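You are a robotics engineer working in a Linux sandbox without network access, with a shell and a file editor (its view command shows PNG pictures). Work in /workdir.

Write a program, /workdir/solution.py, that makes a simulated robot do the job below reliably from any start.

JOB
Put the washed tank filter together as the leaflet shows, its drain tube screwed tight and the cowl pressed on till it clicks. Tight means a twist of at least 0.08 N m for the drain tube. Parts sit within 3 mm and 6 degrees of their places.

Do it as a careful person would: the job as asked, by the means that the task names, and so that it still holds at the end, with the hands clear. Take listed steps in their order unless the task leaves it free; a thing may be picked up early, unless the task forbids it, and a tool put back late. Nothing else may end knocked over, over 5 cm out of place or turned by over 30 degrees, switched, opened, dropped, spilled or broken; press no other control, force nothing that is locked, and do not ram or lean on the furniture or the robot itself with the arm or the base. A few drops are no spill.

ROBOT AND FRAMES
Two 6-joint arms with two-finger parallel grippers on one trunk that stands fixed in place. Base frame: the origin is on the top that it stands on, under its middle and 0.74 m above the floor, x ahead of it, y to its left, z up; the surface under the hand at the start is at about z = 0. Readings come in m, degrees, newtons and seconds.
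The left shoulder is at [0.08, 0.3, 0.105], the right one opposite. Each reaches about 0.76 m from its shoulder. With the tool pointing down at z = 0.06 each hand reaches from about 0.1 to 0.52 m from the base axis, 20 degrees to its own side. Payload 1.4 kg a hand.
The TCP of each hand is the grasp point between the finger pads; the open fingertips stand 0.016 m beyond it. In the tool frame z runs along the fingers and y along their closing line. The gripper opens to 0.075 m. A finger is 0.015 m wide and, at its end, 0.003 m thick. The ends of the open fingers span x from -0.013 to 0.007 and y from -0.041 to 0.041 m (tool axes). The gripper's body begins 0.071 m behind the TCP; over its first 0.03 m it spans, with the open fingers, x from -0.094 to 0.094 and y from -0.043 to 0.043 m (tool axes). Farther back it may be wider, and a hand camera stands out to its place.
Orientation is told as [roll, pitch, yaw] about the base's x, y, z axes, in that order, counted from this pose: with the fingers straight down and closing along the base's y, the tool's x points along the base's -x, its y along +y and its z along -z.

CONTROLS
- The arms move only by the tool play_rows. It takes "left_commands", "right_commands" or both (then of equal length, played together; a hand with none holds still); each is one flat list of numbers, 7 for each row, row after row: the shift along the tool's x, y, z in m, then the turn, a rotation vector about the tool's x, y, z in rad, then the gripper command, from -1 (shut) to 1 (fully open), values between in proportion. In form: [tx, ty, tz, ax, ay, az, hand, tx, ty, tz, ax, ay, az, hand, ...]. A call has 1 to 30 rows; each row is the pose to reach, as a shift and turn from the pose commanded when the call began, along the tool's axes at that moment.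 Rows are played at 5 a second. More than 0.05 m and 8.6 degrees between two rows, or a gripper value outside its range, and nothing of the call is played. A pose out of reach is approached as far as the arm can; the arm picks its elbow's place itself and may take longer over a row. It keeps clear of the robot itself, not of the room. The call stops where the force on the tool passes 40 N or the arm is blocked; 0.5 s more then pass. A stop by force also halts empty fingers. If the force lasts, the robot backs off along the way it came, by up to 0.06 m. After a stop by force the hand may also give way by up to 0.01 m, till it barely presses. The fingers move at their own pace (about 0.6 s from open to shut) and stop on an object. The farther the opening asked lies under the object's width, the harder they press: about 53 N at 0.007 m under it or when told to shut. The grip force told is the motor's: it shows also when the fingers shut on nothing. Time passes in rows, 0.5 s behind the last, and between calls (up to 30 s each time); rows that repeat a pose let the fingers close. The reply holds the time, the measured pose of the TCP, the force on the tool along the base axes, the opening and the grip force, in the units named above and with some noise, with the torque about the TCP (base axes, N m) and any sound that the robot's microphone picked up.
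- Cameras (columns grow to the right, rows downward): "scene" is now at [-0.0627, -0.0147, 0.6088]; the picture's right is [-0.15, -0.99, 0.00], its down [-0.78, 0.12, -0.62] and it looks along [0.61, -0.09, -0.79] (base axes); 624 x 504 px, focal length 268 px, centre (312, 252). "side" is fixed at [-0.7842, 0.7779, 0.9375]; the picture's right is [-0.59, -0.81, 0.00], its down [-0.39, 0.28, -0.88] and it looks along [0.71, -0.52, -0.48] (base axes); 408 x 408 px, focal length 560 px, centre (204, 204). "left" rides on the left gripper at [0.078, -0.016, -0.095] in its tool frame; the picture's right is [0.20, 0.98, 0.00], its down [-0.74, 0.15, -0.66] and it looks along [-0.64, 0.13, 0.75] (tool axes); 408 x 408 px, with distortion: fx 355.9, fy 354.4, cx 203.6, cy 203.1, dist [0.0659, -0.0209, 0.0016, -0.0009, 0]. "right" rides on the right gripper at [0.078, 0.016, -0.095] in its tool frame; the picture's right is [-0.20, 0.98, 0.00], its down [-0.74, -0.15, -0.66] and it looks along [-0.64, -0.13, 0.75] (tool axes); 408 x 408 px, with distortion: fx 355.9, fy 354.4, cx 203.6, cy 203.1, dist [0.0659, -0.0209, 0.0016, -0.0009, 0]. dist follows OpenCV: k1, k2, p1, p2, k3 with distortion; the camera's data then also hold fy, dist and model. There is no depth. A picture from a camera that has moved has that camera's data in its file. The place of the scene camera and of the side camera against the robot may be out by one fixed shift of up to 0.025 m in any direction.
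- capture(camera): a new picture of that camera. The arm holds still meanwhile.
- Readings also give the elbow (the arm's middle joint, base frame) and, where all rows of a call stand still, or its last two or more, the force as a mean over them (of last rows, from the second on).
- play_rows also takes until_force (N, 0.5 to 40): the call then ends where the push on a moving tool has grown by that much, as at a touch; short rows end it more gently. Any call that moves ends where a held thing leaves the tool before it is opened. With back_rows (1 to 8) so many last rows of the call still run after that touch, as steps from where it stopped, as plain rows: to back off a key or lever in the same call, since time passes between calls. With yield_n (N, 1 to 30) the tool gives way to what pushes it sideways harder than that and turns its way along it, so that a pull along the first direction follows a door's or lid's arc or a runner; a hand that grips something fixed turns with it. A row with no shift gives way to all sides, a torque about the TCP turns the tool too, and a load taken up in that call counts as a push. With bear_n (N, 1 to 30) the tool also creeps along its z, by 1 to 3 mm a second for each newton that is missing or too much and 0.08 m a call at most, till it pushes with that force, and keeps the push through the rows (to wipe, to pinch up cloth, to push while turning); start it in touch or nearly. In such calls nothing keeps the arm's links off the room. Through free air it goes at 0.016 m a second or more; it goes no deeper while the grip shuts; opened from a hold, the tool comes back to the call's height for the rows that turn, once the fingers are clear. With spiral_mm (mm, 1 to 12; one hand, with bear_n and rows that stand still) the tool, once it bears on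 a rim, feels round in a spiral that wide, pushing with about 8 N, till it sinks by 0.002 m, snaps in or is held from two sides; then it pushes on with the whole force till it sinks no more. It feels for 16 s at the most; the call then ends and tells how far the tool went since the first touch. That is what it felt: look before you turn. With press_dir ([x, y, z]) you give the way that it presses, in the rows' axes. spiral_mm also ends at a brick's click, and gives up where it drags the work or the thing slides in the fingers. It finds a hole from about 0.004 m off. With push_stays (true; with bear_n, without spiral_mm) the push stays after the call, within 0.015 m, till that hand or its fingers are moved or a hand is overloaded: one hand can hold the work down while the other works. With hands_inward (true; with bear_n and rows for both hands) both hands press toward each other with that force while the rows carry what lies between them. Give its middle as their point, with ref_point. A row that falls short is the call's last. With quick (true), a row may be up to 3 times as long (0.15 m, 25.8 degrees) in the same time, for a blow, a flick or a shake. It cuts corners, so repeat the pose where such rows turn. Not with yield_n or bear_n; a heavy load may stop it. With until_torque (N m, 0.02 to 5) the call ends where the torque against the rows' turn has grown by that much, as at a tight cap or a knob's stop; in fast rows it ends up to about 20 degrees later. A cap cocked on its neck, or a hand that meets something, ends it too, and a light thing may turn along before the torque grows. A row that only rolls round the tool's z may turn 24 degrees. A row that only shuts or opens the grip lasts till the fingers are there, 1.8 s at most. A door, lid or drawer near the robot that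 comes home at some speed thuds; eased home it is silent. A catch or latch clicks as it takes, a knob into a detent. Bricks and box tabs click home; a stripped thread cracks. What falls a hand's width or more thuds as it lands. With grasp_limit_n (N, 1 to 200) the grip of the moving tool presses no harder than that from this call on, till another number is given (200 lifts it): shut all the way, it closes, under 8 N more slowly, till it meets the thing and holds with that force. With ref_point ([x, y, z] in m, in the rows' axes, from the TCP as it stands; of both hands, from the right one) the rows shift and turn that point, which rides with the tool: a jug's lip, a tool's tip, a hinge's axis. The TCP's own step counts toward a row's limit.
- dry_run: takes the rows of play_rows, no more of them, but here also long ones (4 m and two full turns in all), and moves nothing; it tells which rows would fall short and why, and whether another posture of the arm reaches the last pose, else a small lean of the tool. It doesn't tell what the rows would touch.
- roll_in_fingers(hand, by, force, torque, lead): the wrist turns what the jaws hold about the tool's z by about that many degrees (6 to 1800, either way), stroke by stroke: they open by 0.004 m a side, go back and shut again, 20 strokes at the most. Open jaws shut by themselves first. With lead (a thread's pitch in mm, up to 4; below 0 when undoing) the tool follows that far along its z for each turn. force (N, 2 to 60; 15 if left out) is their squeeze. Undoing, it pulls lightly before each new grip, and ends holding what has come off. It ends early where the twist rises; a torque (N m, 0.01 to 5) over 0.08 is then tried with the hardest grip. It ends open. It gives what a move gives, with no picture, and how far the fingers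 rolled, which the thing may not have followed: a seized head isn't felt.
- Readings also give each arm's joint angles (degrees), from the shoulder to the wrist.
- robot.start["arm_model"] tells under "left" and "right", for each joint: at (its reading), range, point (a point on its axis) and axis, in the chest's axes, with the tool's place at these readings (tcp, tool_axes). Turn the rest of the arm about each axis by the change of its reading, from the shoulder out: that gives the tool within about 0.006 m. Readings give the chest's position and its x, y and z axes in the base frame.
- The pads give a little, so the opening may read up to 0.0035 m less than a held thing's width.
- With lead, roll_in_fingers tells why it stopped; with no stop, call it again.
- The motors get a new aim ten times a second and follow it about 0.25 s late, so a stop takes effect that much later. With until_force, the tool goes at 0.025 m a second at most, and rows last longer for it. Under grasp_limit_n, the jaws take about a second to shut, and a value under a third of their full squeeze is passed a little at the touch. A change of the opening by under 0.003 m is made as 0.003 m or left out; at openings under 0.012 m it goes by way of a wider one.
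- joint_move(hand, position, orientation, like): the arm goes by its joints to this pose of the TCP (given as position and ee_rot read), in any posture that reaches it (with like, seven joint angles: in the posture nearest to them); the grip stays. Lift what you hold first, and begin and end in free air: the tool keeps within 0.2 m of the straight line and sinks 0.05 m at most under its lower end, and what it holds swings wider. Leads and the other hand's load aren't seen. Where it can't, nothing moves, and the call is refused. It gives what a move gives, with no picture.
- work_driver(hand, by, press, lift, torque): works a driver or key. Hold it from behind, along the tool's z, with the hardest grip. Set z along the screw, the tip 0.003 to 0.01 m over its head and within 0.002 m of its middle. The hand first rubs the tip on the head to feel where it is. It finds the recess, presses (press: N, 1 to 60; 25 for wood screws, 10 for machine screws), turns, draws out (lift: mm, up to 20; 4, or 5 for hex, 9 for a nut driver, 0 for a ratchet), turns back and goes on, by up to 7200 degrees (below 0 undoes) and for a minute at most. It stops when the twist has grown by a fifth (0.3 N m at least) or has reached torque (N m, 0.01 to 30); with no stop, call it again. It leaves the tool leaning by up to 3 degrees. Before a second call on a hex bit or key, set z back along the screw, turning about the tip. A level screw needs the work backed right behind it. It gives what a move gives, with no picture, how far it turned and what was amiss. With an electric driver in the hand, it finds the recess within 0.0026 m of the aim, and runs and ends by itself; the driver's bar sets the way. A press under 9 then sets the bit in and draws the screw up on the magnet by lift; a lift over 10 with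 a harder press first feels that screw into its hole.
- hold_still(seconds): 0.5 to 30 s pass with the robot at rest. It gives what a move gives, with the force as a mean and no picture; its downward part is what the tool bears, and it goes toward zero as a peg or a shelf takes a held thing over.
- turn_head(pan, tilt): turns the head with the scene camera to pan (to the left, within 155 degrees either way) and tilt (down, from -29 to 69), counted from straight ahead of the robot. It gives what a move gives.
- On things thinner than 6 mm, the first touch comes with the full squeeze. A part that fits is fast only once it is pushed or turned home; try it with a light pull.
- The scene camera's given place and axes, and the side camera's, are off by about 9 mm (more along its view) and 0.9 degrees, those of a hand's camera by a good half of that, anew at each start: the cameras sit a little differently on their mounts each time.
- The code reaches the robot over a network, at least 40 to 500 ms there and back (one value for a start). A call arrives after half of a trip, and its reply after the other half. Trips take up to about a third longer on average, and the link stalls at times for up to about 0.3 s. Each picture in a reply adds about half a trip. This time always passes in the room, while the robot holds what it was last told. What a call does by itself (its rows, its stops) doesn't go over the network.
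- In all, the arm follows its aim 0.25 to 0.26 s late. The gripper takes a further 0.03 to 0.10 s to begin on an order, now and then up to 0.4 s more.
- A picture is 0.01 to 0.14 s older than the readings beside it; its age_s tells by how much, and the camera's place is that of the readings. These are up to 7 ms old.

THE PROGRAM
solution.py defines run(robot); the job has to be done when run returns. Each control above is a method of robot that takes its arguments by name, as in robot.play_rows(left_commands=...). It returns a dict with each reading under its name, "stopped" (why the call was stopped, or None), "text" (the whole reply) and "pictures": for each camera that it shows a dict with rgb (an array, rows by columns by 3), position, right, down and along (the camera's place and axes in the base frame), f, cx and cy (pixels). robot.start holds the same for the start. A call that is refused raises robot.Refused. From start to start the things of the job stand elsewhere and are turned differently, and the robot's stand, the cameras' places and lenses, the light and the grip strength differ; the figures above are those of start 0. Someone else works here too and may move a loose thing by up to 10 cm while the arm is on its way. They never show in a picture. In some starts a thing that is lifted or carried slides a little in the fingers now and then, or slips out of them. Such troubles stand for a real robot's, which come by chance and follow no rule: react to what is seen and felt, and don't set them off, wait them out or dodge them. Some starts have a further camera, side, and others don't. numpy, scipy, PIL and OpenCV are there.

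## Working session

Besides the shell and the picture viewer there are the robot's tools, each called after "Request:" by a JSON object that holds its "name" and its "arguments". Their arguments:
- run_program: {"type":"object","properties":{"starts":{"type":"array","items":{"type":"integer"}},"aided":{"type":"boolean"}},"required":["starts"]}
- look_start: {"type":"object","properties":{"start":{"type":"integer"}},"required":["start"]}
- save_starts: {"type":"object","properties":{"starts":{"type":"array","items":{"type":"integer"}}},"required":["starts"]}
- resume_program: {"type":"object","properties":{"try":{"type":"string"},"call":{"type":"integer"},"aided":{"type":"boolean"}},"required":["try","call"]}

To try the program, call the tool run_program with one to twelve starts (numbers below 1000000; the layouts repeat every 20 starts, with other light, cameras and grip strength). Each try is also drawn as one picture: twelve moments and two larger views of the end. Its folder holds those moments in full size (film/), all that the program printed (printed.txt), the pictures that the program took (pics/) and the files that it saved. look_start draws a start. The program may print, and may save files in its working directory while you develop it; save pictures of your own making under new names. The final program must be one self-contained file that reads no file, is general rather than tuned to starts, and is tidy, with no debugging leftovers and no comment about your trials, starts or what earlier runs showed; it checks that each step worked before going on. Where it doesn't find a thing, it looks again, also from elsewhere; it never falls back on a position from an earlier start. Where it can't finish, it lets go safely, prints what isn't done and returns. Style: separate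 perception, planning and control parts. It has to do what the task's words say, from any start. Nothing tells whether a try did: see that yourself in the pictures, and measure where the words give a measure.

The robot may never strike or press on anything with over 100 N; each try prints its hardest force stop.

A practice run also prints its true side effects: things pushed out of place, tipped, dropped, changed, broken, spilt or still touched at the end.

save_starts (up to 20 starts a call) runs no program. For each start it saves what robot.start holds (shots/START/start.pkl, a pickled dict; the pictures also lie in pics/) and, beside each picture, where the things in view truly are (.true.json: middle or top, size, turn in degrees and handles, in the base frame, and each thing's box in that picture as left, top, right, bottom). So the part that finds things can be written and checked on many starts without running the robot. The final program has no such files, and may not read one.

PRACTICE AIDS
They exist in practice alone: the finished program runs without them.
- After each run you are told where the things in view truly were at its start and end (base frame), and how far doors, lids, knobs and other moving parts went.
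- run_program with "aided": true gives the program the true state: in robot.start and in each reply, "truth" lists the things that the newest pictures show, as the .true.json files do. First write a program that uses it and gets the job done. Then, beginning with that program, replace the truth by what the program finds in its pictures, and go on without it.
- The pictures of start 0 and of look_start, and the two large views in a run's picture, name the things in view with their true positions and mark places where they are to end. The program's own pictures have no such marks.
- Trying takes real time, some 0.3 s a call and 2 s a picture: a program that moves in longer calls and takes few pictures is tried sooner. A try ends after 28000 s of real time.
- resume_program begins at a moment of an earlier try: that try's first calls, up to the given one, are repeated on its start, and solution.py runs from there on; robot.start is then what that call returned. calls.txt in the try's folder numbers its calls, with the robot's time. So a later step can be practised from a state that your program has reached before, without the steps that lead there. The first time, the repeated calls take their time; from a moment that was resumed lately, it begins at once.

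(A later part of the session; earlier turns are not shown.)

```bash
cd /workdir && cat src/4_planning.py
```

```text
# ======================================================================================
# Planning (all poses and joint angles are true ones, not readings)
# ======================================================================================

def block_skin(blocks, spacing):
    """Points on the faces of blocks."""
    points = []
    for corners in blocks.reshape(-1, 2, 2, 2, 3):
        counts = [int(np.linalg.norm(np.diff(corners, axis=k), axis=-1).max() / spacing) + 2 for k in range(3)]
        shares = [np.linspace([1, 0], [0, 1], count) for count in counts]
        inner = np.zeros(counts, bool)
        inner[1:-1, 1:-1, 1:-1] = True
        points.append(np.einsum("ia,jb,kc,abcx->ijkx", *shares, corners)[~inner])
    return np.concatenate(points)


class Room:
    """How far one arm, with its fingers at some gap, stays from everything else.

    A part that is being handled is no obstacle; with carrying, it rides in the fingers. The arm is meant to come
    near the things named in near ("table" included), so the distances to them count several times. A tube that
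    hasn't been found may be standing in its holder. The other arm is parked unless its posture is given.
    """

    PLENTY = 60 * MM
    TRAVEL_CLEARANCE = 20 * MM

    def __init__(self, world, hand, gap, handled=None, carrying=False, near=(), other_posture=None):
        self.world, self.hand, self.arm, self.near = world, hand, world.arms[hand], near
        fingers, body = gripper_blocks(hand, gap)
        self.points = np.concatenate([block_skin(fingers, 14 * MM), block_skin(body, 22 * MM)])
        self.extremes = np.concatenate([body.reshape(-1, 3), self.points[::11]])
        if carrying:
            self.points = np.concatenate([self.points, apply(world.local(handled), PARTS[handled].skin)])
        self.things = {name: world.frame(name) for name in world.carriers if name != handled}
        if world.knows("board") and not world.knows("tube"):
            self.things["tube"] = world.frame("board") @ pose(HOLDER.at + UP * BOARD.top)
        other = other_hand(hand)
        if other_posture is None:
            other_posture = world.solve(other, parking_pose(world, other))[0]
        middles, radii = arm_balls(world.arms[other], other_posture)
        blocks = apply(world.arms[other].forward(other_posture), np.concatenate(gripper_blocks(other, world.gaps[other])))
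        post = np.concatenate([np.linspace(low, high, 4, endpoint=False) for low, high in zip(HEAD_POST, HEAD_POST[1:])])
        self.balls = np.concatenate([middles, blocks.mean(1), post])
        self.radii = np.r_[radii, np.linalg.norm(np.ptp(blocks, axis=1), axis=1) / 2, 0.06, np.full(len(post) - 1, 0.035)]
        self.back, self.side = np.max([[0.25, 0.42], *map(self._far_corner, world.carried(None))], 0)

    def _far_corner(self, name):
        """The leaflet stands behind the work and other work lies beside it, so the room is taken to end there."""
        frame = self.world.frame(name)
        if name in PARTS:
            return np.abs(apply(frame, PARTS[name].skin)[:, :2]).max(0) + [10 * MM, 50 * MM]
        return np.abs(frame[:2, 3]) + 0.12

    def _weight(self, name):
        return 4 if name in self.near else 1

    def clearance(self, joints):
        """The least distance at each posture."""
        flat = joints.reshape(-1, 6)
        batches = np.array_split(flat, len(flat) // 300 + 1)
        return np.concatenate([self._distances(batch).min(1) for batch in batches]).reshape(joints.shape[:-1])

    def _distances(self, joints):
        """For rows of joint angles, the distance to each obstacle."""
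        own, own_radii = arm_balls(self.arm, joints)
        points = np.concatenate([apply(self.arm.forward(joints), self.points), own[:, 4:]], 1)
        radii = np.r_[np.zeros(len(self.points)), own_radii[4:]]
        x, y, z = np.moveaxis(points, -1, 0)
        behind = 0.94 * (self.back + 0.35 * z - x) + 30 * MM
        beside = np.maximum(self.side - np.abs(y), z - 0.1)
        distances = [(np.minimum(behind, beside) - radii).min(1), (z - radii).min(1) * self._weight("table")]
        for name, frame in self.things.items():
            reach = (0.15 if name in ("board", "tube") else 0.1) + self.PLENTY
            close = (x - frame[0, 3]) ** 2 + (y - frame[1, 3]) ** 2 + (z - frame[2, 3]) ** 2 < (reach + radii) ** 2
            local, free = apply(inverse(frame), points[close]), np.full(x.shape, self.PLENTY)
            for shape in THINGS[name].shapes:
                weight = max(self._weight(name), self._weight("table") if isinstance(shape, Slab) else 1)
                free[close] = np.minimum(free[close], (shape.distance(local) - radii[close.nonzero()[1]]) * weight)
            distances.append(free.min(1))
        coarse = np.r_[0:len(self.points):7, len(self.points):points.shape[1]]
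        robot = np.linalg.norm(points[:, coarse, None] - self.balls, axis=-1) - self.radii - radii[coarse, None]
        return np.minimum(np.column_stack([*distances, robot.min((1, 2)), self.own_clearance(joints)]), self.PLENTY)

    def own_clearance(self, joints):
        """How far the gripper stays from its own shoulder and upper arm at rows of joint angles."""
        middles, radii = arm_balls(self.arm, joints)
        points = apply(self.arm.forward(joints), self.extremes)
        return (np.linalg.norm(points[:, :, None] - middles[:, None, :6], axis=-1) - radii[:6]).min((1, 2)) + 5 * MM

    def route(self, start, goal):
        """Postures to pass through, on straight lines between joint angles, ending with the goal.

        Near a cramped end the way may be as cramped, but it never cuts into what that end is clear of.
        """
        rng = np.random.default_rng(0)
        ends = self._distances(np.array([start, goal]))
        ends = np.minimum(ends, np.maximum(ends.min(1, keepdims=True), 5 * MM))
        options = [[goal]]
        for count, scatter in ((1, 0.15), (1, 0.3), (2, 0.2), (2, 0.4)):
            for _ in range(60):
                shares = np.sort(rng.random(count))[:, None]
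                vias = start + shares * (goal - start) + rng.normal([0, -0.6, -0.3, 0, 0, 0], 1, (count, 6)) * scatter
                if self.arm.margin(vias).min() > 7 * DEG:
                    options.append([*vias, goal])
        paths = [self._sampled([start, *option]) for option in options]
        spots = [self.arm.forward(path)[:, :3, 3] for path in paths]
        runs = [np.r_[0, np.cumsum(np.linalg.norm(np.diff(spot, axis=0), axis=1))] for spot in spots]
        order = np.argsort([run[-1] + 0.002 * len(run) + 0.03 * len(option) for run, option in zip(runs, options)])
        for wanted in (self.TRAVEL_CLEARANCE, self.TRAVEL_CLEARANCE / 2):
            for i in order:
                growth = 0.1 * runs[i][:, None]
                need = np.minimum(wanted, np.minimum(ends[0] + growth, ends[1] + growth[-1] - growth) - MM)
                if all((self._distances(paths[i][k::3]) >= need[k::3]).all() for k in (1, 0, 2) if k < len(need)):
                    return options[i]
        raise StepFailed("there is no clear way for the arm")

    @staticmethod
    def _sampled(postures):
        legs = [np.linspace(a, b, int(np.abs(b - a).max() / (2 * DEG)) + 2) for a, b in zip(postures, postures[1:])]
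        return np.concatenate(legs)

    def appraise(self, frames, least=1.5 * MM, enough=14 * MM, push=0):
        """For rows of tool poses (options, stations): a cost for each option, infinite if it can't be done.

        At the first station the arm should be able to bear down with the push.
        """
        joints, margin = self.world.solve(self.hand, frames)
        margin, cost = margin.min(-1), np.full(len(frames), np.inf)
        fit = (margin > 4 * DEG) & (np.abs(np.diff(joints, axis=1)).max((1, 2), initial=0) < 60 * DEG)
        if fit.any():
            free = self.clearance(joints[fit]).min(-1)
            wrist = (joints[fit, 0, 4] / (45 * DEG)) ** 2 + (joints[fit, 0, 5] / (90 * DEG)) ** 2
            cramped = 8 * ramp(free, enough, 0) ** 2 + 2 * ramp(margin[fit], 14 * DEG, 4 * DEG) ** 2
            if push:
                aims = self.arm.loaded(joints[fit, 0], push)
                cramped += np.maximum(0, -self.own_clearance(aims) / (2 * MM)) + np.maximum(0, 4 - self.arm.margin(aims) / DEG)
            cost[fit] = np.where(free > least, wrist + cramped, np.inf)
        return cost


# Where the fingertips take a part (mm over its foot), its width there, the grip (N), the tool's angles to the part's
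# axis with the best first, and how far (mm) beside the axis the hold is.
Hold = namedtuple("Hold", "height width force tilts aside", defaults=[0])
HOLDS = {
    "upright": {
        "seal": [Hold(4.5, 13, 14, (15, 5, 25, 35, 45), side) for side in (22.3, -22.3)],
        "mesh": [Hold(32, 58, 20, (12, 2, 22, 32, 45, 60)), Hold(48, 58, 20, (12, 22, 32, 45, 60))],
        "basket": [Hold(43.5, 58, 20, (12, 2, 22, 32, 45, 55))],
        "tube": [Hold(101, 30, 35, (22, 12, 32, 45, 60))],
        "cowl": [Hold(6, 34, 35, (15, 5, 25, 35, 45))],
    },
    "lying": {
        "seal": [Hold(5, 58, 10, (60, 70, 50))],
        "mesh": [Hold(45, 58, 20, (60, 70, 50, 80))],
        "basket": [Hold(46, 58, 20, (60, 70, 50, 80)), Hold(25, 49, 20, (60, 70, 50, 80))],
        "tube": [Hold(110, 30, 35, (60, 70, 50, 80, 90, 100, 110)),
                 *(Hold(height, 20, 35, (90, 75, 105)) for height in (78, 55, 30))],
        "cowl": [Hold(10, 34, 35, (60, 70, 50, 80))],
    },
    "inverted": {
        "seal": [],
        "mesh": [],
        "basket": [Hold(25, 49, 20, (135, 125, 145))],
        "tube": [],
        "cowl": [Hold(12, 34, 35, (135, 125, 145))],
    },
}
# The pushes (N) that are tried in turn until a part is down on its seat; the parts are in the leaflet's order.
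PUSHES = {"seal": (3,), "mesh": (6, 10), "basket": (6, 10), "tube": (4, 8), "cowl": (20, 30, 38)}
# These two are measured from the foot of the sump; on the seal, the force is a push.
KNURL = Hold(124, 30, 15, (12, 22, 32))
SEAL_TOP = Hold(20, 40, 35, (0, 6, 12))

Grasp = namedtuple("Grasp", "cost hand tool width force")
NO_GRASP = Grasp(np.inf, None, None, 0, 0)
# Where a part is let go, the openings that its foot enters on the way down, from the top, and the cost of going on.
Seat = namedtuple("Seat", "frame mouths onward", defaults=[0])

SPIN_STEP = 8 * DEG
SPINS = spun(np.arange(45) * SPIN_STEP)
APPROACH = 55 * MM
LIFT = 35 * MM
HOVER = 22 * MM


def backed(frames, distance):
    return frames @ pose([0, 0, -distance])


def opening_for(width):
    return min(FULL_GAP, width + 17 * MM)


def holding_pose(hold, tilt, beyond=0.0):
    """The tool in the part's frame, with the fingertips some way beyond the part's axis."""
    return backed(pose([0, hold.aside * MM, hold.height * MM], about(1, -tilt * DEG) @ FINGERS_DOWN), FINGERTIP - beyond)


def reach_cost(world, hand, frame):
    return 4 * np.linalg.norm(world.arms[hand].base[:2] - frame[:2, 3])


def level(world, name, height):
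    """The upright frame on a thing's axis, some mm over its foot."""
    return pose(apply(world.frame(name), UP * height * MM))


def seat_of(world, name):
    rest, *mouths = {"seal": [("sump", 26.5), ("sump", 28)],
                     "mesh": [("sump", 20.5), ("sump", 28)],
                     "basket": [("mesh", 29), ("mesh", 70)],
                     "tube": [("sump", 20.5), ("basket", 51), ("basket", 3), ("sump", 28)],
                     "cowl": [("tube", 127), ("tube", 138)]}[name]
    return Seat(level(world, *rest), [level(world, *mouth) for mouth in mouths])


def placing_costs(world, hand, name, in_hand, opening, seat):
    """For each spin of the part about its axis: the cost of lowering it onto a seat and leaving it there."""
    depth = seat.mouths[0][2, 3] - seat.frame[2, 3] if seat.mouths else 0
    tools = seat.frame @ SPINS @ inverse(in_hand)
    stations = np.stack([*(raised(tools, height) for height in (2 * MM, depth / 2 + MM, depth + HOVER)), backed(tools, APPROACH)], 1)
    room = Room(world, hand, opening, name, near=world.stack() if seat.mouths else ["table"])
    return room.appraise(stations, enough=20 * MM, push=PUSHES[name][-1] if seat.mouths else 0)


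def plan_grasp(world, name, frame, seats, failed=()):
    """The best hand and hold to pick a part at a frame and bring it to one of the seats, and that seat.

    Grasps like those that failed before cost more.
    """
    stance, options = stance_of(frame), [(NO_GRASP, None)]
    for hand in HANDS if seats else ():
        for rank, hold in enumerate(HOLDS[stance][name]):
            opening = opening_for(hold.width * MM)
            room = Room(world, hand, opening, name, near=["table", *(world.stack() if world.carriers[name] else [])])
            for place, tilt in enumerate(hold.tilts):
                tool = holding_pose(hold, tilt, 0 if stance == "upright" else 7 * MM)
                at = frame @ SPINS @ tool
                picking = room.appraise(np.stack([at, backed(at, APPROACH / 2), backed(at, APPROACH), raised(at, LIFT)], 1))
                for other, tried in failed:
                    picking += 3 * (other == hand) * (np.linalg.norm(difference(at, tried)[:, 3:], axis=1) < 25 * DEG)
                for seat in seats if np.isfinite(picking.min()) else ():
                    cost = picking.min() + placing_costs(world, hand, name, inverse(tool), opening, seat).min()
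                    cost += 0.35 * place + 1.5 * rank + reach_cost(world, hand, seat.frame) + seat.onward
                    grasp = Grasp(cost, hand, SPINS[picking.argmin()] @ tool, hold.width * MM, hold.force)
                    options.append((grasp, seat))
    return min(options, key=lambda option: option[0].cost)


def free_spots(world, name, count):
    """Level spots with room around them for a part, the nearest to it and to the middle of the table first."""
    spots, radius = table_grid(world, TABLE_MIDDLE, 0.3, 20 * MM), max(PARTS[name].height / 2, PARTS[name].radius) + 10 * MM
    spots = spots[(spots[:, 0] > 0.1 + radius) & (spots[:, 0] < world.frame("board")[0, 3] + 0.08)]
    rims = world.support(spots[:, None] + radius * SPINS[::3, :3, 0])
    spots = (spots + np.outer(rims[:, 0], UP))[np.ptp(rims, axis=1) == 0]
    room = np.min([shape.distance(apply(inverse(world.frame(other)), spots + 15 * MM * UP)) - radius
                   for other in world.carriers if other != name
                   for shape in THINGS[other].shapes if not isinstance(shape, Slab)], 0)
    cost = np.linalg.norm(spots - world.frame(name)[:3, 3], axis=1) + np.linalg.norm(spots - [0.28, -0.03, 0], axis=1)
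    cost, chosen = cost + 0.5 * ramp(room, 70 * MM, 0) ** 2 + 10 * (room < 10 * MM), []
    for _ in range(count):
        chosen.append(spots[cost.argmin()])
        cost = cost + 5 * (np.linalg.norm(spots - chosen[-1], axis=1) < radius + 30 * MM)
    return chosen


def resting_seats(name, spot):
    """The ways to leave a part on a spot; the tube doesn't stand safely and the seal doesn't stay on its edge."""
    upright = [] if name == "tube" else [pose(spot)]
    lying = [] if name == "seal" else pose(spot, about(2, np.arange(8) * 45 * DEG)) @ resting_bodies(name, "lying")
    return [Seat(frame, []) for frame in (*upright, *lying)]


def plan_next_move(world, name, failed):
    """A grasp and a seat for a part: its own seat, or else a rest from which that is easier to get to."""
    frame, home = world.frame(name), seat_of(world, name)
    move = plan_grasp(world, name, frame, [home], failed)
    for rank, spot in enumerate(free_spots(world, name, 8)):
        if move[0].cost < (np.inf if stance_of(frame) == "upright" else 12 + 2 * rank):
            break
        rests = []
        for rest in resting_seats(name, spot):
            onward = plan_grasp(world, name, rest.frame, [home])[0].cost
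            onward = min(onward, 40) if stance_of(frame) == "inverted" else onward
            rests += [rest._replace(onward=onward + 2)] if np.isfinite(onward) else []
        move = min(move, plan_grasp(world, name, frame, rests, failed), key=lambda option: option[0].cost)
    if not np.isfinite(move[0].cost):
        raise StepFailed(f"no hand can take the {name} where it is and bring it to its place")
    return move


def plan_rest(world, name, opening):
    """A tool pose at which a held part can be let go out of the way, on the table or else as little over it as can be."""
    for height in np.arange(0, 50, 12) * MM:
        seats = [seat for spot in free_spots(world, name, 8) for seat in resting_seats(name, spot + height * UP)]
        costs = np.array([placing_costs(world, world.holder(name), name, world.local(name), opening, seat)
                          + 3 * (stance_of(seat.frame) == "lying") for seat in seats])
        if np.isfinite(costs.min()):
            seat, spin = np.unravel_index(costs.argmin(), costs.shape)
            return seats[seat].frame @ SPINS[spin] @ inverse(world.local(name))
    raise StepFailed(f"there is no place to put the {name} down")


def plan_tamping(world, across):
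    """A hand, and its pose over the sump's middle with both fingertips on the seal, across an earlier pose if given."""
    options = []
    for hand in HANDS:
        room = Room(world, hand, SEAL_TOP.width * MM, "seal", near=["sump"])
        for place, tilt in enumerate(SEAL_TOP.tilts):
            tools = SPINS @ holding_pose(SEAL_TOP, tilt)
            at = level(world, "sump", 0) @ tools
            cost = room.appraise(np.stack([raised(at, 14 * MM), raised(at, APPROACH)], 1), push=1.3 * SEAL_TOP.force)
            cost += place + reach_cost(world, hand, at[0])
            cost += 0 if across is None else 3 * (tools[:, :3, 1] @ across[:3, 1]) ** 2
            options.append((cost.min(), hand, tools[cost.argmin()]))
    cost, hand, tool = min(options, key=lambda option: option[0])
    if not np.isfinite(cost):
        raise StepFailed("no hand can press on the seal")
    return hand, tool


def plan_strokes(world):
    """A hand for screwing the tube in, its pose over the sump's middle halfway through a stroke, and the stroke's angle."""
    options, axis = [], level(world, "sump", 0)
    for hand in HANDS:
        room = Room(world, hand, opening_for(KNURL.width * MM), "tube", near=world.stack())
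        for place, tilt in enumerate(KNURL.tilts):
            tools = SPINS @ holding_pose(KNURL, tilt, 4 * MM)
            costs = room.appraise(np.stack([axis @ tools, raised(axis @ tools, -3 * MM)], 1))
            approach = room.appraise(backed(axis @ tools, APPROACH)[:, None])
            for half in (7, 5, 3):
                cost = np.mean([approach, *(np.roll(costs, step) for step in range(-half, half + 1))], 0)
                cost += 0.35 * place + 10 / half + reach_cost(world, hand, axis)
                options.append((cost.min(), hand, tools[cost.argmin()], 2 * half * SPIN_STEP))
    cost, *strokes = min(options, key=lambda option: option[0])
    if not np.isfinite(cost):
        raise StepFailed("no hand can turn the tube")
    return strokes


def plan_view(world, hand, spot, distance, bearing=0.0):
    """A tool pose from which the hand's camera has a spot above its fingers, seen from about this bearing, or None."""
    arm, mount = world.arms[hand], CAMERA_MOUNTS[hand]
    ahead = np.arctan2(*(spot - arm.base)[1::-1])
    choices = np.meshgrid(np.arange(-90, 91, 15) * DEG, np.arange(-20, 41, 10) * DEG, [0.8, 1, 1.2, 1.5])
    swings, tilts, ranges = (choice.ravel() for choice in choices)
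    rotations = about(2, ahead + swings) @ about(1, -tilts) @ FINGERS_DOWN
    sight = apply(mount, np.outer(ranges * distance, unit(np.array([0, -0.22, 1]))))
    tools = pose(spot - np.einsum("nij,nj->ni", rotations, sight), rotations)
    cost = Room(world, hand, world.gaps[hand]).appraise(tools[:, None], least=15 * MM, enough=Room.PLENTY)
    cost += 3 * (swings - bearing) ** 2 + 4 * (tilts + 0.1) ** 2 + 8 * (ranges - 1) ** 2
    return tools[cost.argmin()] if np.isfinite(cost.min()) else None


def parking_pose(world, hand):
    """Drawn back on the arm's own side, clear of the work and of the scene camera's view."""
    base = world.arms[hand].base
    heading = about(2, np.sign(base[1]) * 12 * DEG)
    return pose(base * [1, 1, 0] + heading @ [0.2, 0, 0.19], heading @ about(1, -25 * DEG) @ FINGERS_DOWN)
```

```bash
cd /workdir && cat src/1_geometry.py src/2_models.py
```

```text
"""Puts the tank filter together: seal, mesh filter, crumb basket, drain tube, cowl.

Perception fits edge models of the parts to the pictures and keeps one joint estimate of
where the parts, the cameras and the hands truly are. Planning picks a hand, a grasp and a
clear path. Control moves the soft arms by that estimate. The job strings the steps together
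and checks each of them.
"""
import contextlib
import copy
import itertools
import re
from collections import namedtuple

import cv2
import numpy as np
from scipy.spatial.transform import Rotation

MM = 1e-3
DEG = np.pi / 180
HANDS = ("left", "right")
UP = np.array([0.0, 0.0, 1.0])
FINGERS_DOWN = np.diag([-1.0, 1.0, -1.0])
FINGERTIP = 16.6 * MM
FULL_GAP = 75 * MM


class StepFailed(Exception):
    """A step could not be done; the text says why."""


class ThingLost(Exception):
    """A thing can't be found anywhere."""


def other_hand(hand):
    return HANDS[1 - HANDS.index(hand)]


# ======================================================================================
# Geometry
# ======================================================================================

def turn(rotvec):
    return Rotation.from_rotvec(rotvec).as_matrix()


def turn_of(matrix):
    return Rotation.from_matrix(matrix).as_rotvec()


def about(axis, angle):
    """Rotations about one coordinate axis, for one angle or an array of them."""
    angle = np.asarray(angle, float)
    i, j = (axis + 1) % 3, (axis + 2) % 3
    out = np.zeros(angle.shape + (3, 3))
    out[..., axis, axis] = 1
    out[..., i, i] = out[..., j, j] = np.cos(angle)
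    out[..., j, i] = np.sin(angle)
    out[..., i, j] = -np.sin(angle)
    return out


def pose(position=(0, 0, 0), rotation=np.eye(3)):
    position, rotation = np.asarray(position, float), np.asarray(rotation, float)
    out = np.zeros(np.broadcast_shapes(position.shape[:-1], rotation.shape[:-2]) + (4, 4))
    out[..., :3, :3], out[..., :3, 3], out[..., 3, 3] = rotation, position, 1
    return out


def spun(angle):
    return pose(rotation=about(2, angle))


def inverse(frame):
    return np.linalg.inv(frame)


def apply(frame, points):
    points = np.asarray(points, float)
    moved = points @ np.swapaxes(frame[..., :3, :3], -1, -2)
    return moved + (frame[..., None, :3, 3] if points.ndim > 1 else frame[..., :3, 3])


def nudged(frame, change):
    """A frame shifted, and turned about its own origin, along its parent's axes."""
    return pose(frame[..., :3, 3] + change[..., :3], turn(change[..., 3:]) @ frame[..., :3, :3])


def difference(frame, reference):
    """The change that nudges the reference onto the frame."""
    swing = turn_of(frame[..., :3, :3] @ np.swapaxes(reference[..., :3, :3], -1, -2))
    return np.concatenate([frame[..., :3, 3] - reference[..., :3, 3], swing], -1)


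def shifted(frame, shift):
    return pose(frame[..., :3, 3] + shift, frame[..., :3, :3])


def raised(frame, height):
    return shifted(frame, UP * height)


def between(start, end, shares):
    return nudged(start, np.multiply.outer(shares, difference(end, start)))


def unit(vectors):
    return vectors / (np.linalg.norm(vectors, axis=-1, keepdims=True) + 1e-12)


def swing_onto(source, target):
    """The smallest rotation that takes one direction onto another."""
    normal = np.cross(source, target)
    return turn(unit(normal) * np.arctan2(np.linalg.norm(normal), source @ target))


def unspun(frame, like):
    """The frame of a round thing, spun about its own axis to be as near to another frame as can be."""
    return pose(frame[:3, 3], swing_onto(like[:3, 2], frame[:3, 2]) @ like[:3, :3])


def lean_of(frame):
    return np.arccos(np.clip(frame[2, 2], -1, 1))


def spread(shift, swing, axes=np.eye(3)):
    """The covariance of a frame from its doubts (mm and degrees) along three axes."""
    root = np.kron(np.eye(2), axes) * np.r_[np.ones(3) * shift * MM, np.ones(3) * swing * DEG]
    return root @ root.T


class Kinematics:
    """Closed-form kinematics of one arm; both arms use the right arm's signs for their joints."""

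    STIFFNESS = np.array([78, 78, 78, 20, 20, 20])

    def __init__(self, start, hand):
        model, used = start["arm_model"][hand], [0, 1, 3, 4, 5, 6]
        points = np.array(model["point"])[used] + start["chest position"]
        axes = unit(np.array(model["axis"])[used])
        at = np.radians(model["at"])[used]
        frame, rest = np.eye(4), []
        for point, axis, angle in zip(points, axes, np.radians([0, 0, 90, 90, 90, 0]) - at):
            rest.append(apply(frame, point))
            rotation = turn(axis * angle)
            frame = frame @ pose(point - rotation @ point, rotation)
        tcp = apply(frame, np.add(model["tcp"], start["chest position"]))
        wrist = np.array([rest[5][0], rest[5][1], rest[4][2]])
        forearm = rest[3] - rest[2]
        self.base = np.array([rest[0][0], rest[0][1], rest[1][2]])
        self.offset = rest[1][0] - rest[0][0]
        self.upper = rest[2][2] - rest[1][2]
        self.fore = np.hypot(forearm[0], forearm[2])
        self.crook = np.arctan2(forearm[2], forearm[0])
        self.link = rest[3][2] - wrist[2]
        self.tool = FINGERS_DOWN @ (tcp - wrist)
        self.limits = np.radians(model["range"])[used]
        self.limits[0] = np.sort(self.limits[0] * np.sign(axes[0, 2]))
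        self.limits[4] -= np.pi / 2

    def skeleton(self, joints):
        """Shoulder, elbow, forearm end and wrist."""
        joints = np.asarray(joints)
        pitch = np.cumsum(joints[..., 1:4], -1) - [0, self.crook, 0]
        lengths = [self.upper, self.fore, self.link]
        lead = np.zeros(joints.shape[:-1] + (1,))
        out = self.offset + np.concatenate([lead, np.cumsum(np.sin(pitch) * lengths, -1)], -1)
        high = np.concatenate([lead, np.cumsum(np.cos(pitch) * lengths, -1)], -1)
        return self.base + np.stack([out * np.cos(joints[..., :1]), out * np.sin(joints[..., :1]), high], -1)

    def forward(self, joints):
        joints = np.asarray(joints)
        rotation = (about(2, joints[..., 0]) @ about(1, joints[..., 1:4].sum(-1) - np.pi) @ FINGERS_DOWN
                    @ about(0, joints[..., 4]) @ about(2, joints[..., 5]))
        return pose(self.skeleton(joints)[..., 3, :] + rotation @ self.tool, rotation)

    def solve(self, frames):
        """Joint angles for tool poses, and how far (rad) they stay from the arm's limits."""
        rotation = frames[..., :3, :3]
        wrist = frames[..., :3, 3] - rotation @ self.tool - self.base
        yaw = np.arctan2(wrist[..., 1], wrist[..., 0])
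        behind = np.abs(yaw) > 125 * DEG
        yaw = np.where(behind, yaw - np.pi * np.sign(yaw), yaw)
        local = about(2, -yaw) @ rotation
        pitch = np.arctan2(local[..., 0, 2], local[..., 2, 2])
        pitch = np.where(pitch < -np.pi / 6, pitch + 2 * np.pi, pitch)
        side = -np.arcsin(np.clip(local[..., 1, 2], -1, 1))
        roll = np.arctan2(local[..., 1, 0], local[..., 1, 1])
        out = np.hypot(wrist[..., 0], wrist[..., 1]) * np.where(behind, -1, 1)
        out = out - self.offset - self.link * np.sin(pitch)
        high = wrist[..., 2] - self.link * np.cos(pitch)
        cosine = (out ** 2 + high ** 2 - self.upper ** 2 - self.fore ** 2) / (2 * self.upper * self.fore)
        bend = np.arccos(np.clip(cosine, -1, 1))
        shoulder = np.arctan2(out, high) - np.arctan2(self.fore * np.sin(bend), self.upper + self.fore * np.cos(bend))
        elbow = bend + self.crook
        joints = np.stack([yaw, shoulder, elbow, pitch - shoulder - elbow, side, roll], -1)
        return joints, np.where(np.abs(cosine) < 1, self.margin(joints), -1.0)

    def loaded(self, joints, force):
        """The aims with which the soft arm bears down with this force where it is held at rows of joint angles."""
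        tips = self.forward(joints[:, None] + 1e-6 * np.eye(7, 6, -1))[..., 2, :] @ [0, 0, FINGERTIP, 1]
        return joints - force * (tips[:, 1:] - tips[:, :1]) / 1e-6 / self.STIFFNESS

    def margin(self, joints):
        free = np.minimum(joints - self.limits[:, 0], self.limits[:, 1] - joints).min(-1)
        return np.minimum(free, joints[..., 2] - self.crook - 10 * DEG)


# ======================================================================================
# Models of the parts and of the robot's body (sizes in mm)
# ======================================================================================

PLAIN, RED, YELLOW, BLUE, BLACK, GREY, STEEL = range(7)


class Outline(namedtuple("Outline", "points along outward rim tint")):
    """Points on a model's edges; rim marks those on its silhouette."""

    @classmethod
    def of(cls, points, along, outward, rim, tint):
        count = len(points)
        return cls(points, np.broadcast_to(along, (count, 3)), np.broadcast_to(outward, (count, 3)),
                   np.broadcast_to(rim, count), np.full(count, tint))

    @classmethod
    def joined(cls, outlines):
        return cls(*map(np.concatenate, zip(*outlines)))

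    def take(self, which):
        return Outline(*(field[which] for field in self))

    def thinned(self, most):
        return self.take(slice(None, None, len(self.points) // most + 1))


def box_distance(beyond):
    """Signed distance from a box, given how far points lie beyond each pair of its faces."""
    return np.sqrt(sum(np.maximum(b, 0) ** 2 for b in beyond)) + np.minimum(np.maximum.reduce(beyond), 0)


class Turned:
    """A body of revolution: corners (radius, height) counter-clockwise; faint ones leave no clear edge."""

    def __init__(self, corners, tint=PLAIN, faint=(), at=(0, 0, 0)):
        self.corners, self.tint, self.faint, self.at = np.array(corners) * MM, tint, faint, np.array(at) * MM
        self.sides = np.roll(self.corners, -1, 0) - self.corners
        self.normals = unit(self.sides[:, ::-1] * [1, -1])
        self.drums = [(max(r, r + dr), z, z + dz) for (r, z), (dr, dz) in zip(self.corners, self.sides) if dz > 0]

    def moved_to(self, point):
        twin = copy.copy(self)
        twin.at = point
        return twin

    def skin(self):
        """Points on the outside."""
        ring = about(2, np.arange(12) * 30 * DEG)[:, :, 0]
        return self.at + np.concatenate([ring * r + UP * z for r, low, high in self.drums
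                                         for z in np.linspace(low, high, int((high - low) / 0.02) + 2)])

    def distance(self, points):
        points = points - self.at
        radius, height = np.hypot(points[..., 0], points[..., 1]), points[..., 2]
        return np.minimum.reduce([box_distance([radius - r, np.maximum(low - height, height - high)])
                                  for r, low, high in self.drums])

    def hides(self, eye, points):
        """Which points lie behind the body as seen from the eye."""
        rays, eye = points - eye, eye - self.at
        a, b, c = rays[:, 0] ** 2 + rays[:, 1] ** 2, rays[:, :2] @ eye[:2], eye[:2] @ eye[:2]
        hidden = np.zeros(len(rays), bool)
        for (r, z), (dr, dz) in zip(self.corners, self.sides):
            if dz == 0:
                t = (z - eye[2]) / (rays[:, 2] + 1e-12)
                radius = np.sqrt(np.abs(a * t * t + 2 * b * t + c))
                hidden |= (t > 0) & (t < 0.995) & ((radius - r) * (radius - r - dr) < 0)
                continue
            slope, level = dr / dz * rays[:, 2], r + dr / dz * (eye[2] - z)
            square, half = a - slope ** 2 + 1e-15, b - level * slope
            gap = half ** 2 - square * (c - level ** 2)
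            for sign in (-1, 1):
                t = (sign * np.sqrt(np.abs(gap)) - half) / square
                share = (eye[2] + t * rays[:, 2] - z) / dz
                hidden |= (gap > 0) & (t > 0) & (t < 0.995) & (share >= 0) & (share <= 1)
        return hidden

    def outline(self, eye, step):
        eye, pieces = eye - self.at, []
        for i, (r, z) in enumerate(self.corners):
            before, after = self.normals[i - 1], self.normals[i]
            if r > 0 and i not in self.faint:
                spokes = about(2, np.linspace(0, 2 * np.pi, max(12, int(2 * np.pi * r / step)), endpoint=False))
                points = spokes @ [r, 0, z]
                faces = [spokes @ [n[0], 0, n[1]] for n in (before, after)]
                first, second = (((eye - points) * face).sum(1) > 0 for face in faces)
                convex = before[0] * after[1] > before[1] * after[0]
                ring = Outline.of(points + self.at, spokes[:, :, 1], unit(sum(faces)), first != second, self.tint)
                pieces.append(ring.take(first | second if convex else first & second))
            count = int(np.linalg.norm(self.sides[i]) / step)
            cosine = (after[0] * r - after[1] * (eye[2] - z)) / (after[0] * np.hypot(*eye[:2]) + 1e-12)
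            if after[0] > 0.3 and count and abs(cosine) < 1:
                flank = [r, z] + np.outer((np.arange(count) + 0.5) / count, self.sides[i])
                for spoke in about(2, np.arctan2(eye[1], eye[0]) + np.arccos(cosine) * np.array([-1, 1])):
                    plane = spoke[:, ::2].T
                    pieces.append(Outline.of(flank @ plane + self.at, unit(self.sides[i]) @ plane,
                                             after @ plane, True, self.tint))
        return Outline.joined(pieces)


class Slab:
    """A square plate: corners (half width, height) of its edge, from the bottom up."""

    def __init__(self, corners, tint=PLAIN):
        self.corners, self.tint = np.array(corners) * MM, tint
        self.half, self.top = self.corners.max(0)

    def distance(self, points):
        return box_distance([np.abs(points[..., 0]) - self.half, np.abs(points[..., 1]) - self.half,
                             points[..., 2] - self.top])

    def borders(self):
        """The corners of four strips that hold the plate's edges."""
        strip = np.array([*itertools.product((self.half - 7 * MM, self.half), (-self.half, self.half), (0, self.top))])
        return apply(spun(np.arange(4) * 90 * DEG), strip)

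    def hides(self, eye, points):
        return np.zeros(len(points), bool)

    def outline(self, eye, step):
        pieces, run = [], np.arange(5 * MM - self.half, self.half - 5 * MM, 1.5 * step)
        for side in about(2, np.arange(4) * 90 * DEG):
            rise = np.arctan2(eye[2] - self.corners[:, 1], eye @ side[:, 0] - self.corners[:, 0])
            half, height = self.corners[rise.argmax()]
            outward = side @ [np.sin(rise.max()), 0, -np.cos(rise.max())]
            pieces.append(Outline.of(side @ [half, 0, height] + np.outer(run, side[:, 1]), side[:, 1],
                                     outward, True, self.tint))
        return Outline.joined(pieces)


class Fingers:
    """The silhouette of the open fingers in their own hand's camera, in the tool frame."""

    CORNERS = np.array([[6.1, 24.4, -52], [5.8, 7.5, -10.9], [5.6, 2.7, 16.8], [5, 0, 16.4],
                        [-5.4, 0, 16.4], [-18.1, 0, 2.35], [-53.7, 2.5, -37]]) * MM
    OUTWARD = unit(np.array([[1, 1, 0], [1, 1, 0], [1, 0, 1], [0, -1, 1], [-1, -1, 1], [-1, -1, 1]]))

    def __init__(self, gap):
        self.gap = gap

    def hides(self, eye, points):
        return np.zeros(len(points), bool)

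    def outline(self, eye, step):
        pieces = []
        for mirror in np.array([[1, 1, 1], [1, -1, 1]]):
            corners = (self.CORNERS + [0, self.gap / 2, 0]) * mirror
            for start, side, outward in zip(corners, np.diff(corners, axis=0), self.OUTWARD * mirror):
                count = int(np.linalg.norm(side) / step) + 1
                points = start + np.outer((np.arange(count) + 0.5) / count, side)
                pieces.append(Outline.of(points, unit(side), outward, True, BLACK))
        return Outline.joined(pieces)


class Thing:
    """A rigid thing made of shapes."""

    def __init__(self, *shapes):
        self.shapes = shapes

    def distance(self, points):
        return np.minimum.reduce([shape.distance(points) for shape in self.shapes])

    def hides(self, eye, points):
        return np.logical_or.reduce([shape.hides(eye, points) for shape in self.shapes])

    def outline(self, eye, step):
        """The edges that the thing does not hide itself."""
        outline = Outline.joined([shape.outline(eye, step) for shape in self.shapes])
        return outline.take(~self.hides(eye, outline.points + 0.1 * MM * outline.outward))


class Part(Thing):
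    """A round loose part; its frame lies in the middle of its bottom face."""

    def __init__(self, shape, lying_slope):
        super().__init__(shape)
        self.radius, self.height = shape.corners.max(0)
        self.skin, self.lying_slope = shape.skin(), lying_slope * DEG


PARTS = {
    "seal": Part(Turned([(17, 0), (29, 0), (29, 10), (17, 10)], RED), 0),
    "basket": Part(Turned([(11, 0), (24.3, 0), (24.3, 41), (29, 41), (29, 51), (22.6, 51), (20.7, 49.4),
                           (20.7, 3), (11, 3)], YELLOW, faint=(0, 2, 7)), 6.5),
    "cowl": Part(Turned([(10, 0), (17, 0), (17, 19.7), (11.1, 26), (0, 26), (0, 12), (10, 12)], BLACK, faint=(6,)), 0),
    "mesh": Part(Turned([(17, 0), (29, 0), (29, 70), (25.4, 70), (25.4, 3), (17, 3)], STEEL, faint=(0, 4, 5)), 0),
    "tube": Part(Turned([(0, 0), (10, 0), (10, 95), (15, 99.1), (15, 127), (9.8, 127), (9.8, 137.7), (8.5, 138.45),
                         (7.6, 138.45), (0, 138.45)], GREY, faint=(2, 5, 7)), 2.9),
}
BOARD = Slab([(99.5, 0), (99.8, 1.6), (100, 7), (98.5, 8.2)], BLUE)
HOLDER = Turned([(11.5, 8), (16, 8), (16, 28), (11.5, 28)], faint=(0, 1), at=(58, 62, 0))
PLATE = Slab([(64.5, 0), (65, 1), (65, 9), (64, 10)])
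WALL = Turned([(30.7, 10), (36, 10), (36, 28), (32.1, 28), (30.7, 25.5)], faint=(0,))
BOSS = Turned([(10.6, 10), (15.7, 10), (15.7, 28), (11.8, 28), (10.6, 26.3)], YELLOW, faint=(0,))
SLABS = {"board": BOARD, "sump": PLATE}
THINGS = {"board": Thing(BOARD, HOLDER), "sump": Thing(PLATE, WALL, BOSS), **PARTS}

# The heights over the table between which a part's foot can come to rest on the stack: in its place, and on the rim above.
STACK_HEIGHTS = {"seal": (10, 28), "mesh": (20, 28), "basket": (50, 91), "tube": (14, 54), "cowl": (140, 153)}

CAMERA_MOUNTS = {"left": pose([0.078, -0.016, -0.0945], turn([-0.5989, -0.4883, 1.3038])),
                 "right": pose([0.078, 0.016, -0.0945], turn([-0.5147, -0.6318, 1.6902]))}
TABLE_MIDDLE, TABLE_SPAN = np.array([0.32, 0, 0]), np.array([0.31, 0.5, 0])
HEAD_POST = np.array([[0, 0, 0.03], [-0.02, 0, 0.2], [-0.05, 0, 0.4], [-0.07, 0, 0.6]])


def gripper_blocks(hand, gap):
    """The gripper as convex blocks of 8 corners in the tool frame: the fingers', then the body's and the camera's."""
    def block(*sections):
        return [[x, y, z] for z, xs, ys in sections for x in xs for y in ys]

    finger = [(16.6, -5.4, 2.8), (2.4, -18.1, 5.2), (-10.9, -31, 7.5), (-37, -58, 18.2), (-50, -94, 26), (-65, -94, 29)]
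    inner, side = gap / 2 / MM, np.sign(CAMERA_MOUNTS[hand][1, 3])
    fingers = [block(*[(z, (far, 6), (sign * inner, sign * (inner + thick))) for z, far, thick in pair])
               for sign in (-1, 1) for pair in zip(finger, finger[1:])]
    body = [block((-64, (-94, 7), (-52, 52)), (-100, (-94, 7), (-52, 52))),
            block((-100, (-76, -12), (-32, 32)), (-150, (-76, -12), (-32, 32))),
            block((-105, (-12, 70), (0, side * 30)), (-125, (-12, 70), (0, side * 30))),
            block((-89, (70, 104), (0, side * 36)), (-123, (70, 104), (0, side * 36)))]
    return np.array(fingers) * MM, np.array(body) * MM


def arm_balls(arm, joints):
    """Middles and radii of balls that cover an arm from its foot to its wrist."""
    bones = arm.skeleton(joints)
    foot = np.broadcast_to(arm.base * [1, 1, 0.3], bones[..., :1, :].shape)
    shares = np.linspace(0, 1, 5, endpoint=False)[:, None]
    links = [bones[..., i, None, :] * (1 - shares) + bones[..., i + 1, None, :] * shares for i in (0, 1)]
    radii = np.r_[55, 55, 45, 42, 42, 45, 55, 45, 40, 40, 40, 45, 45] * MM
    return np.concatenate([foot, *links, bones[..., 2:, :]], -2), radii
```

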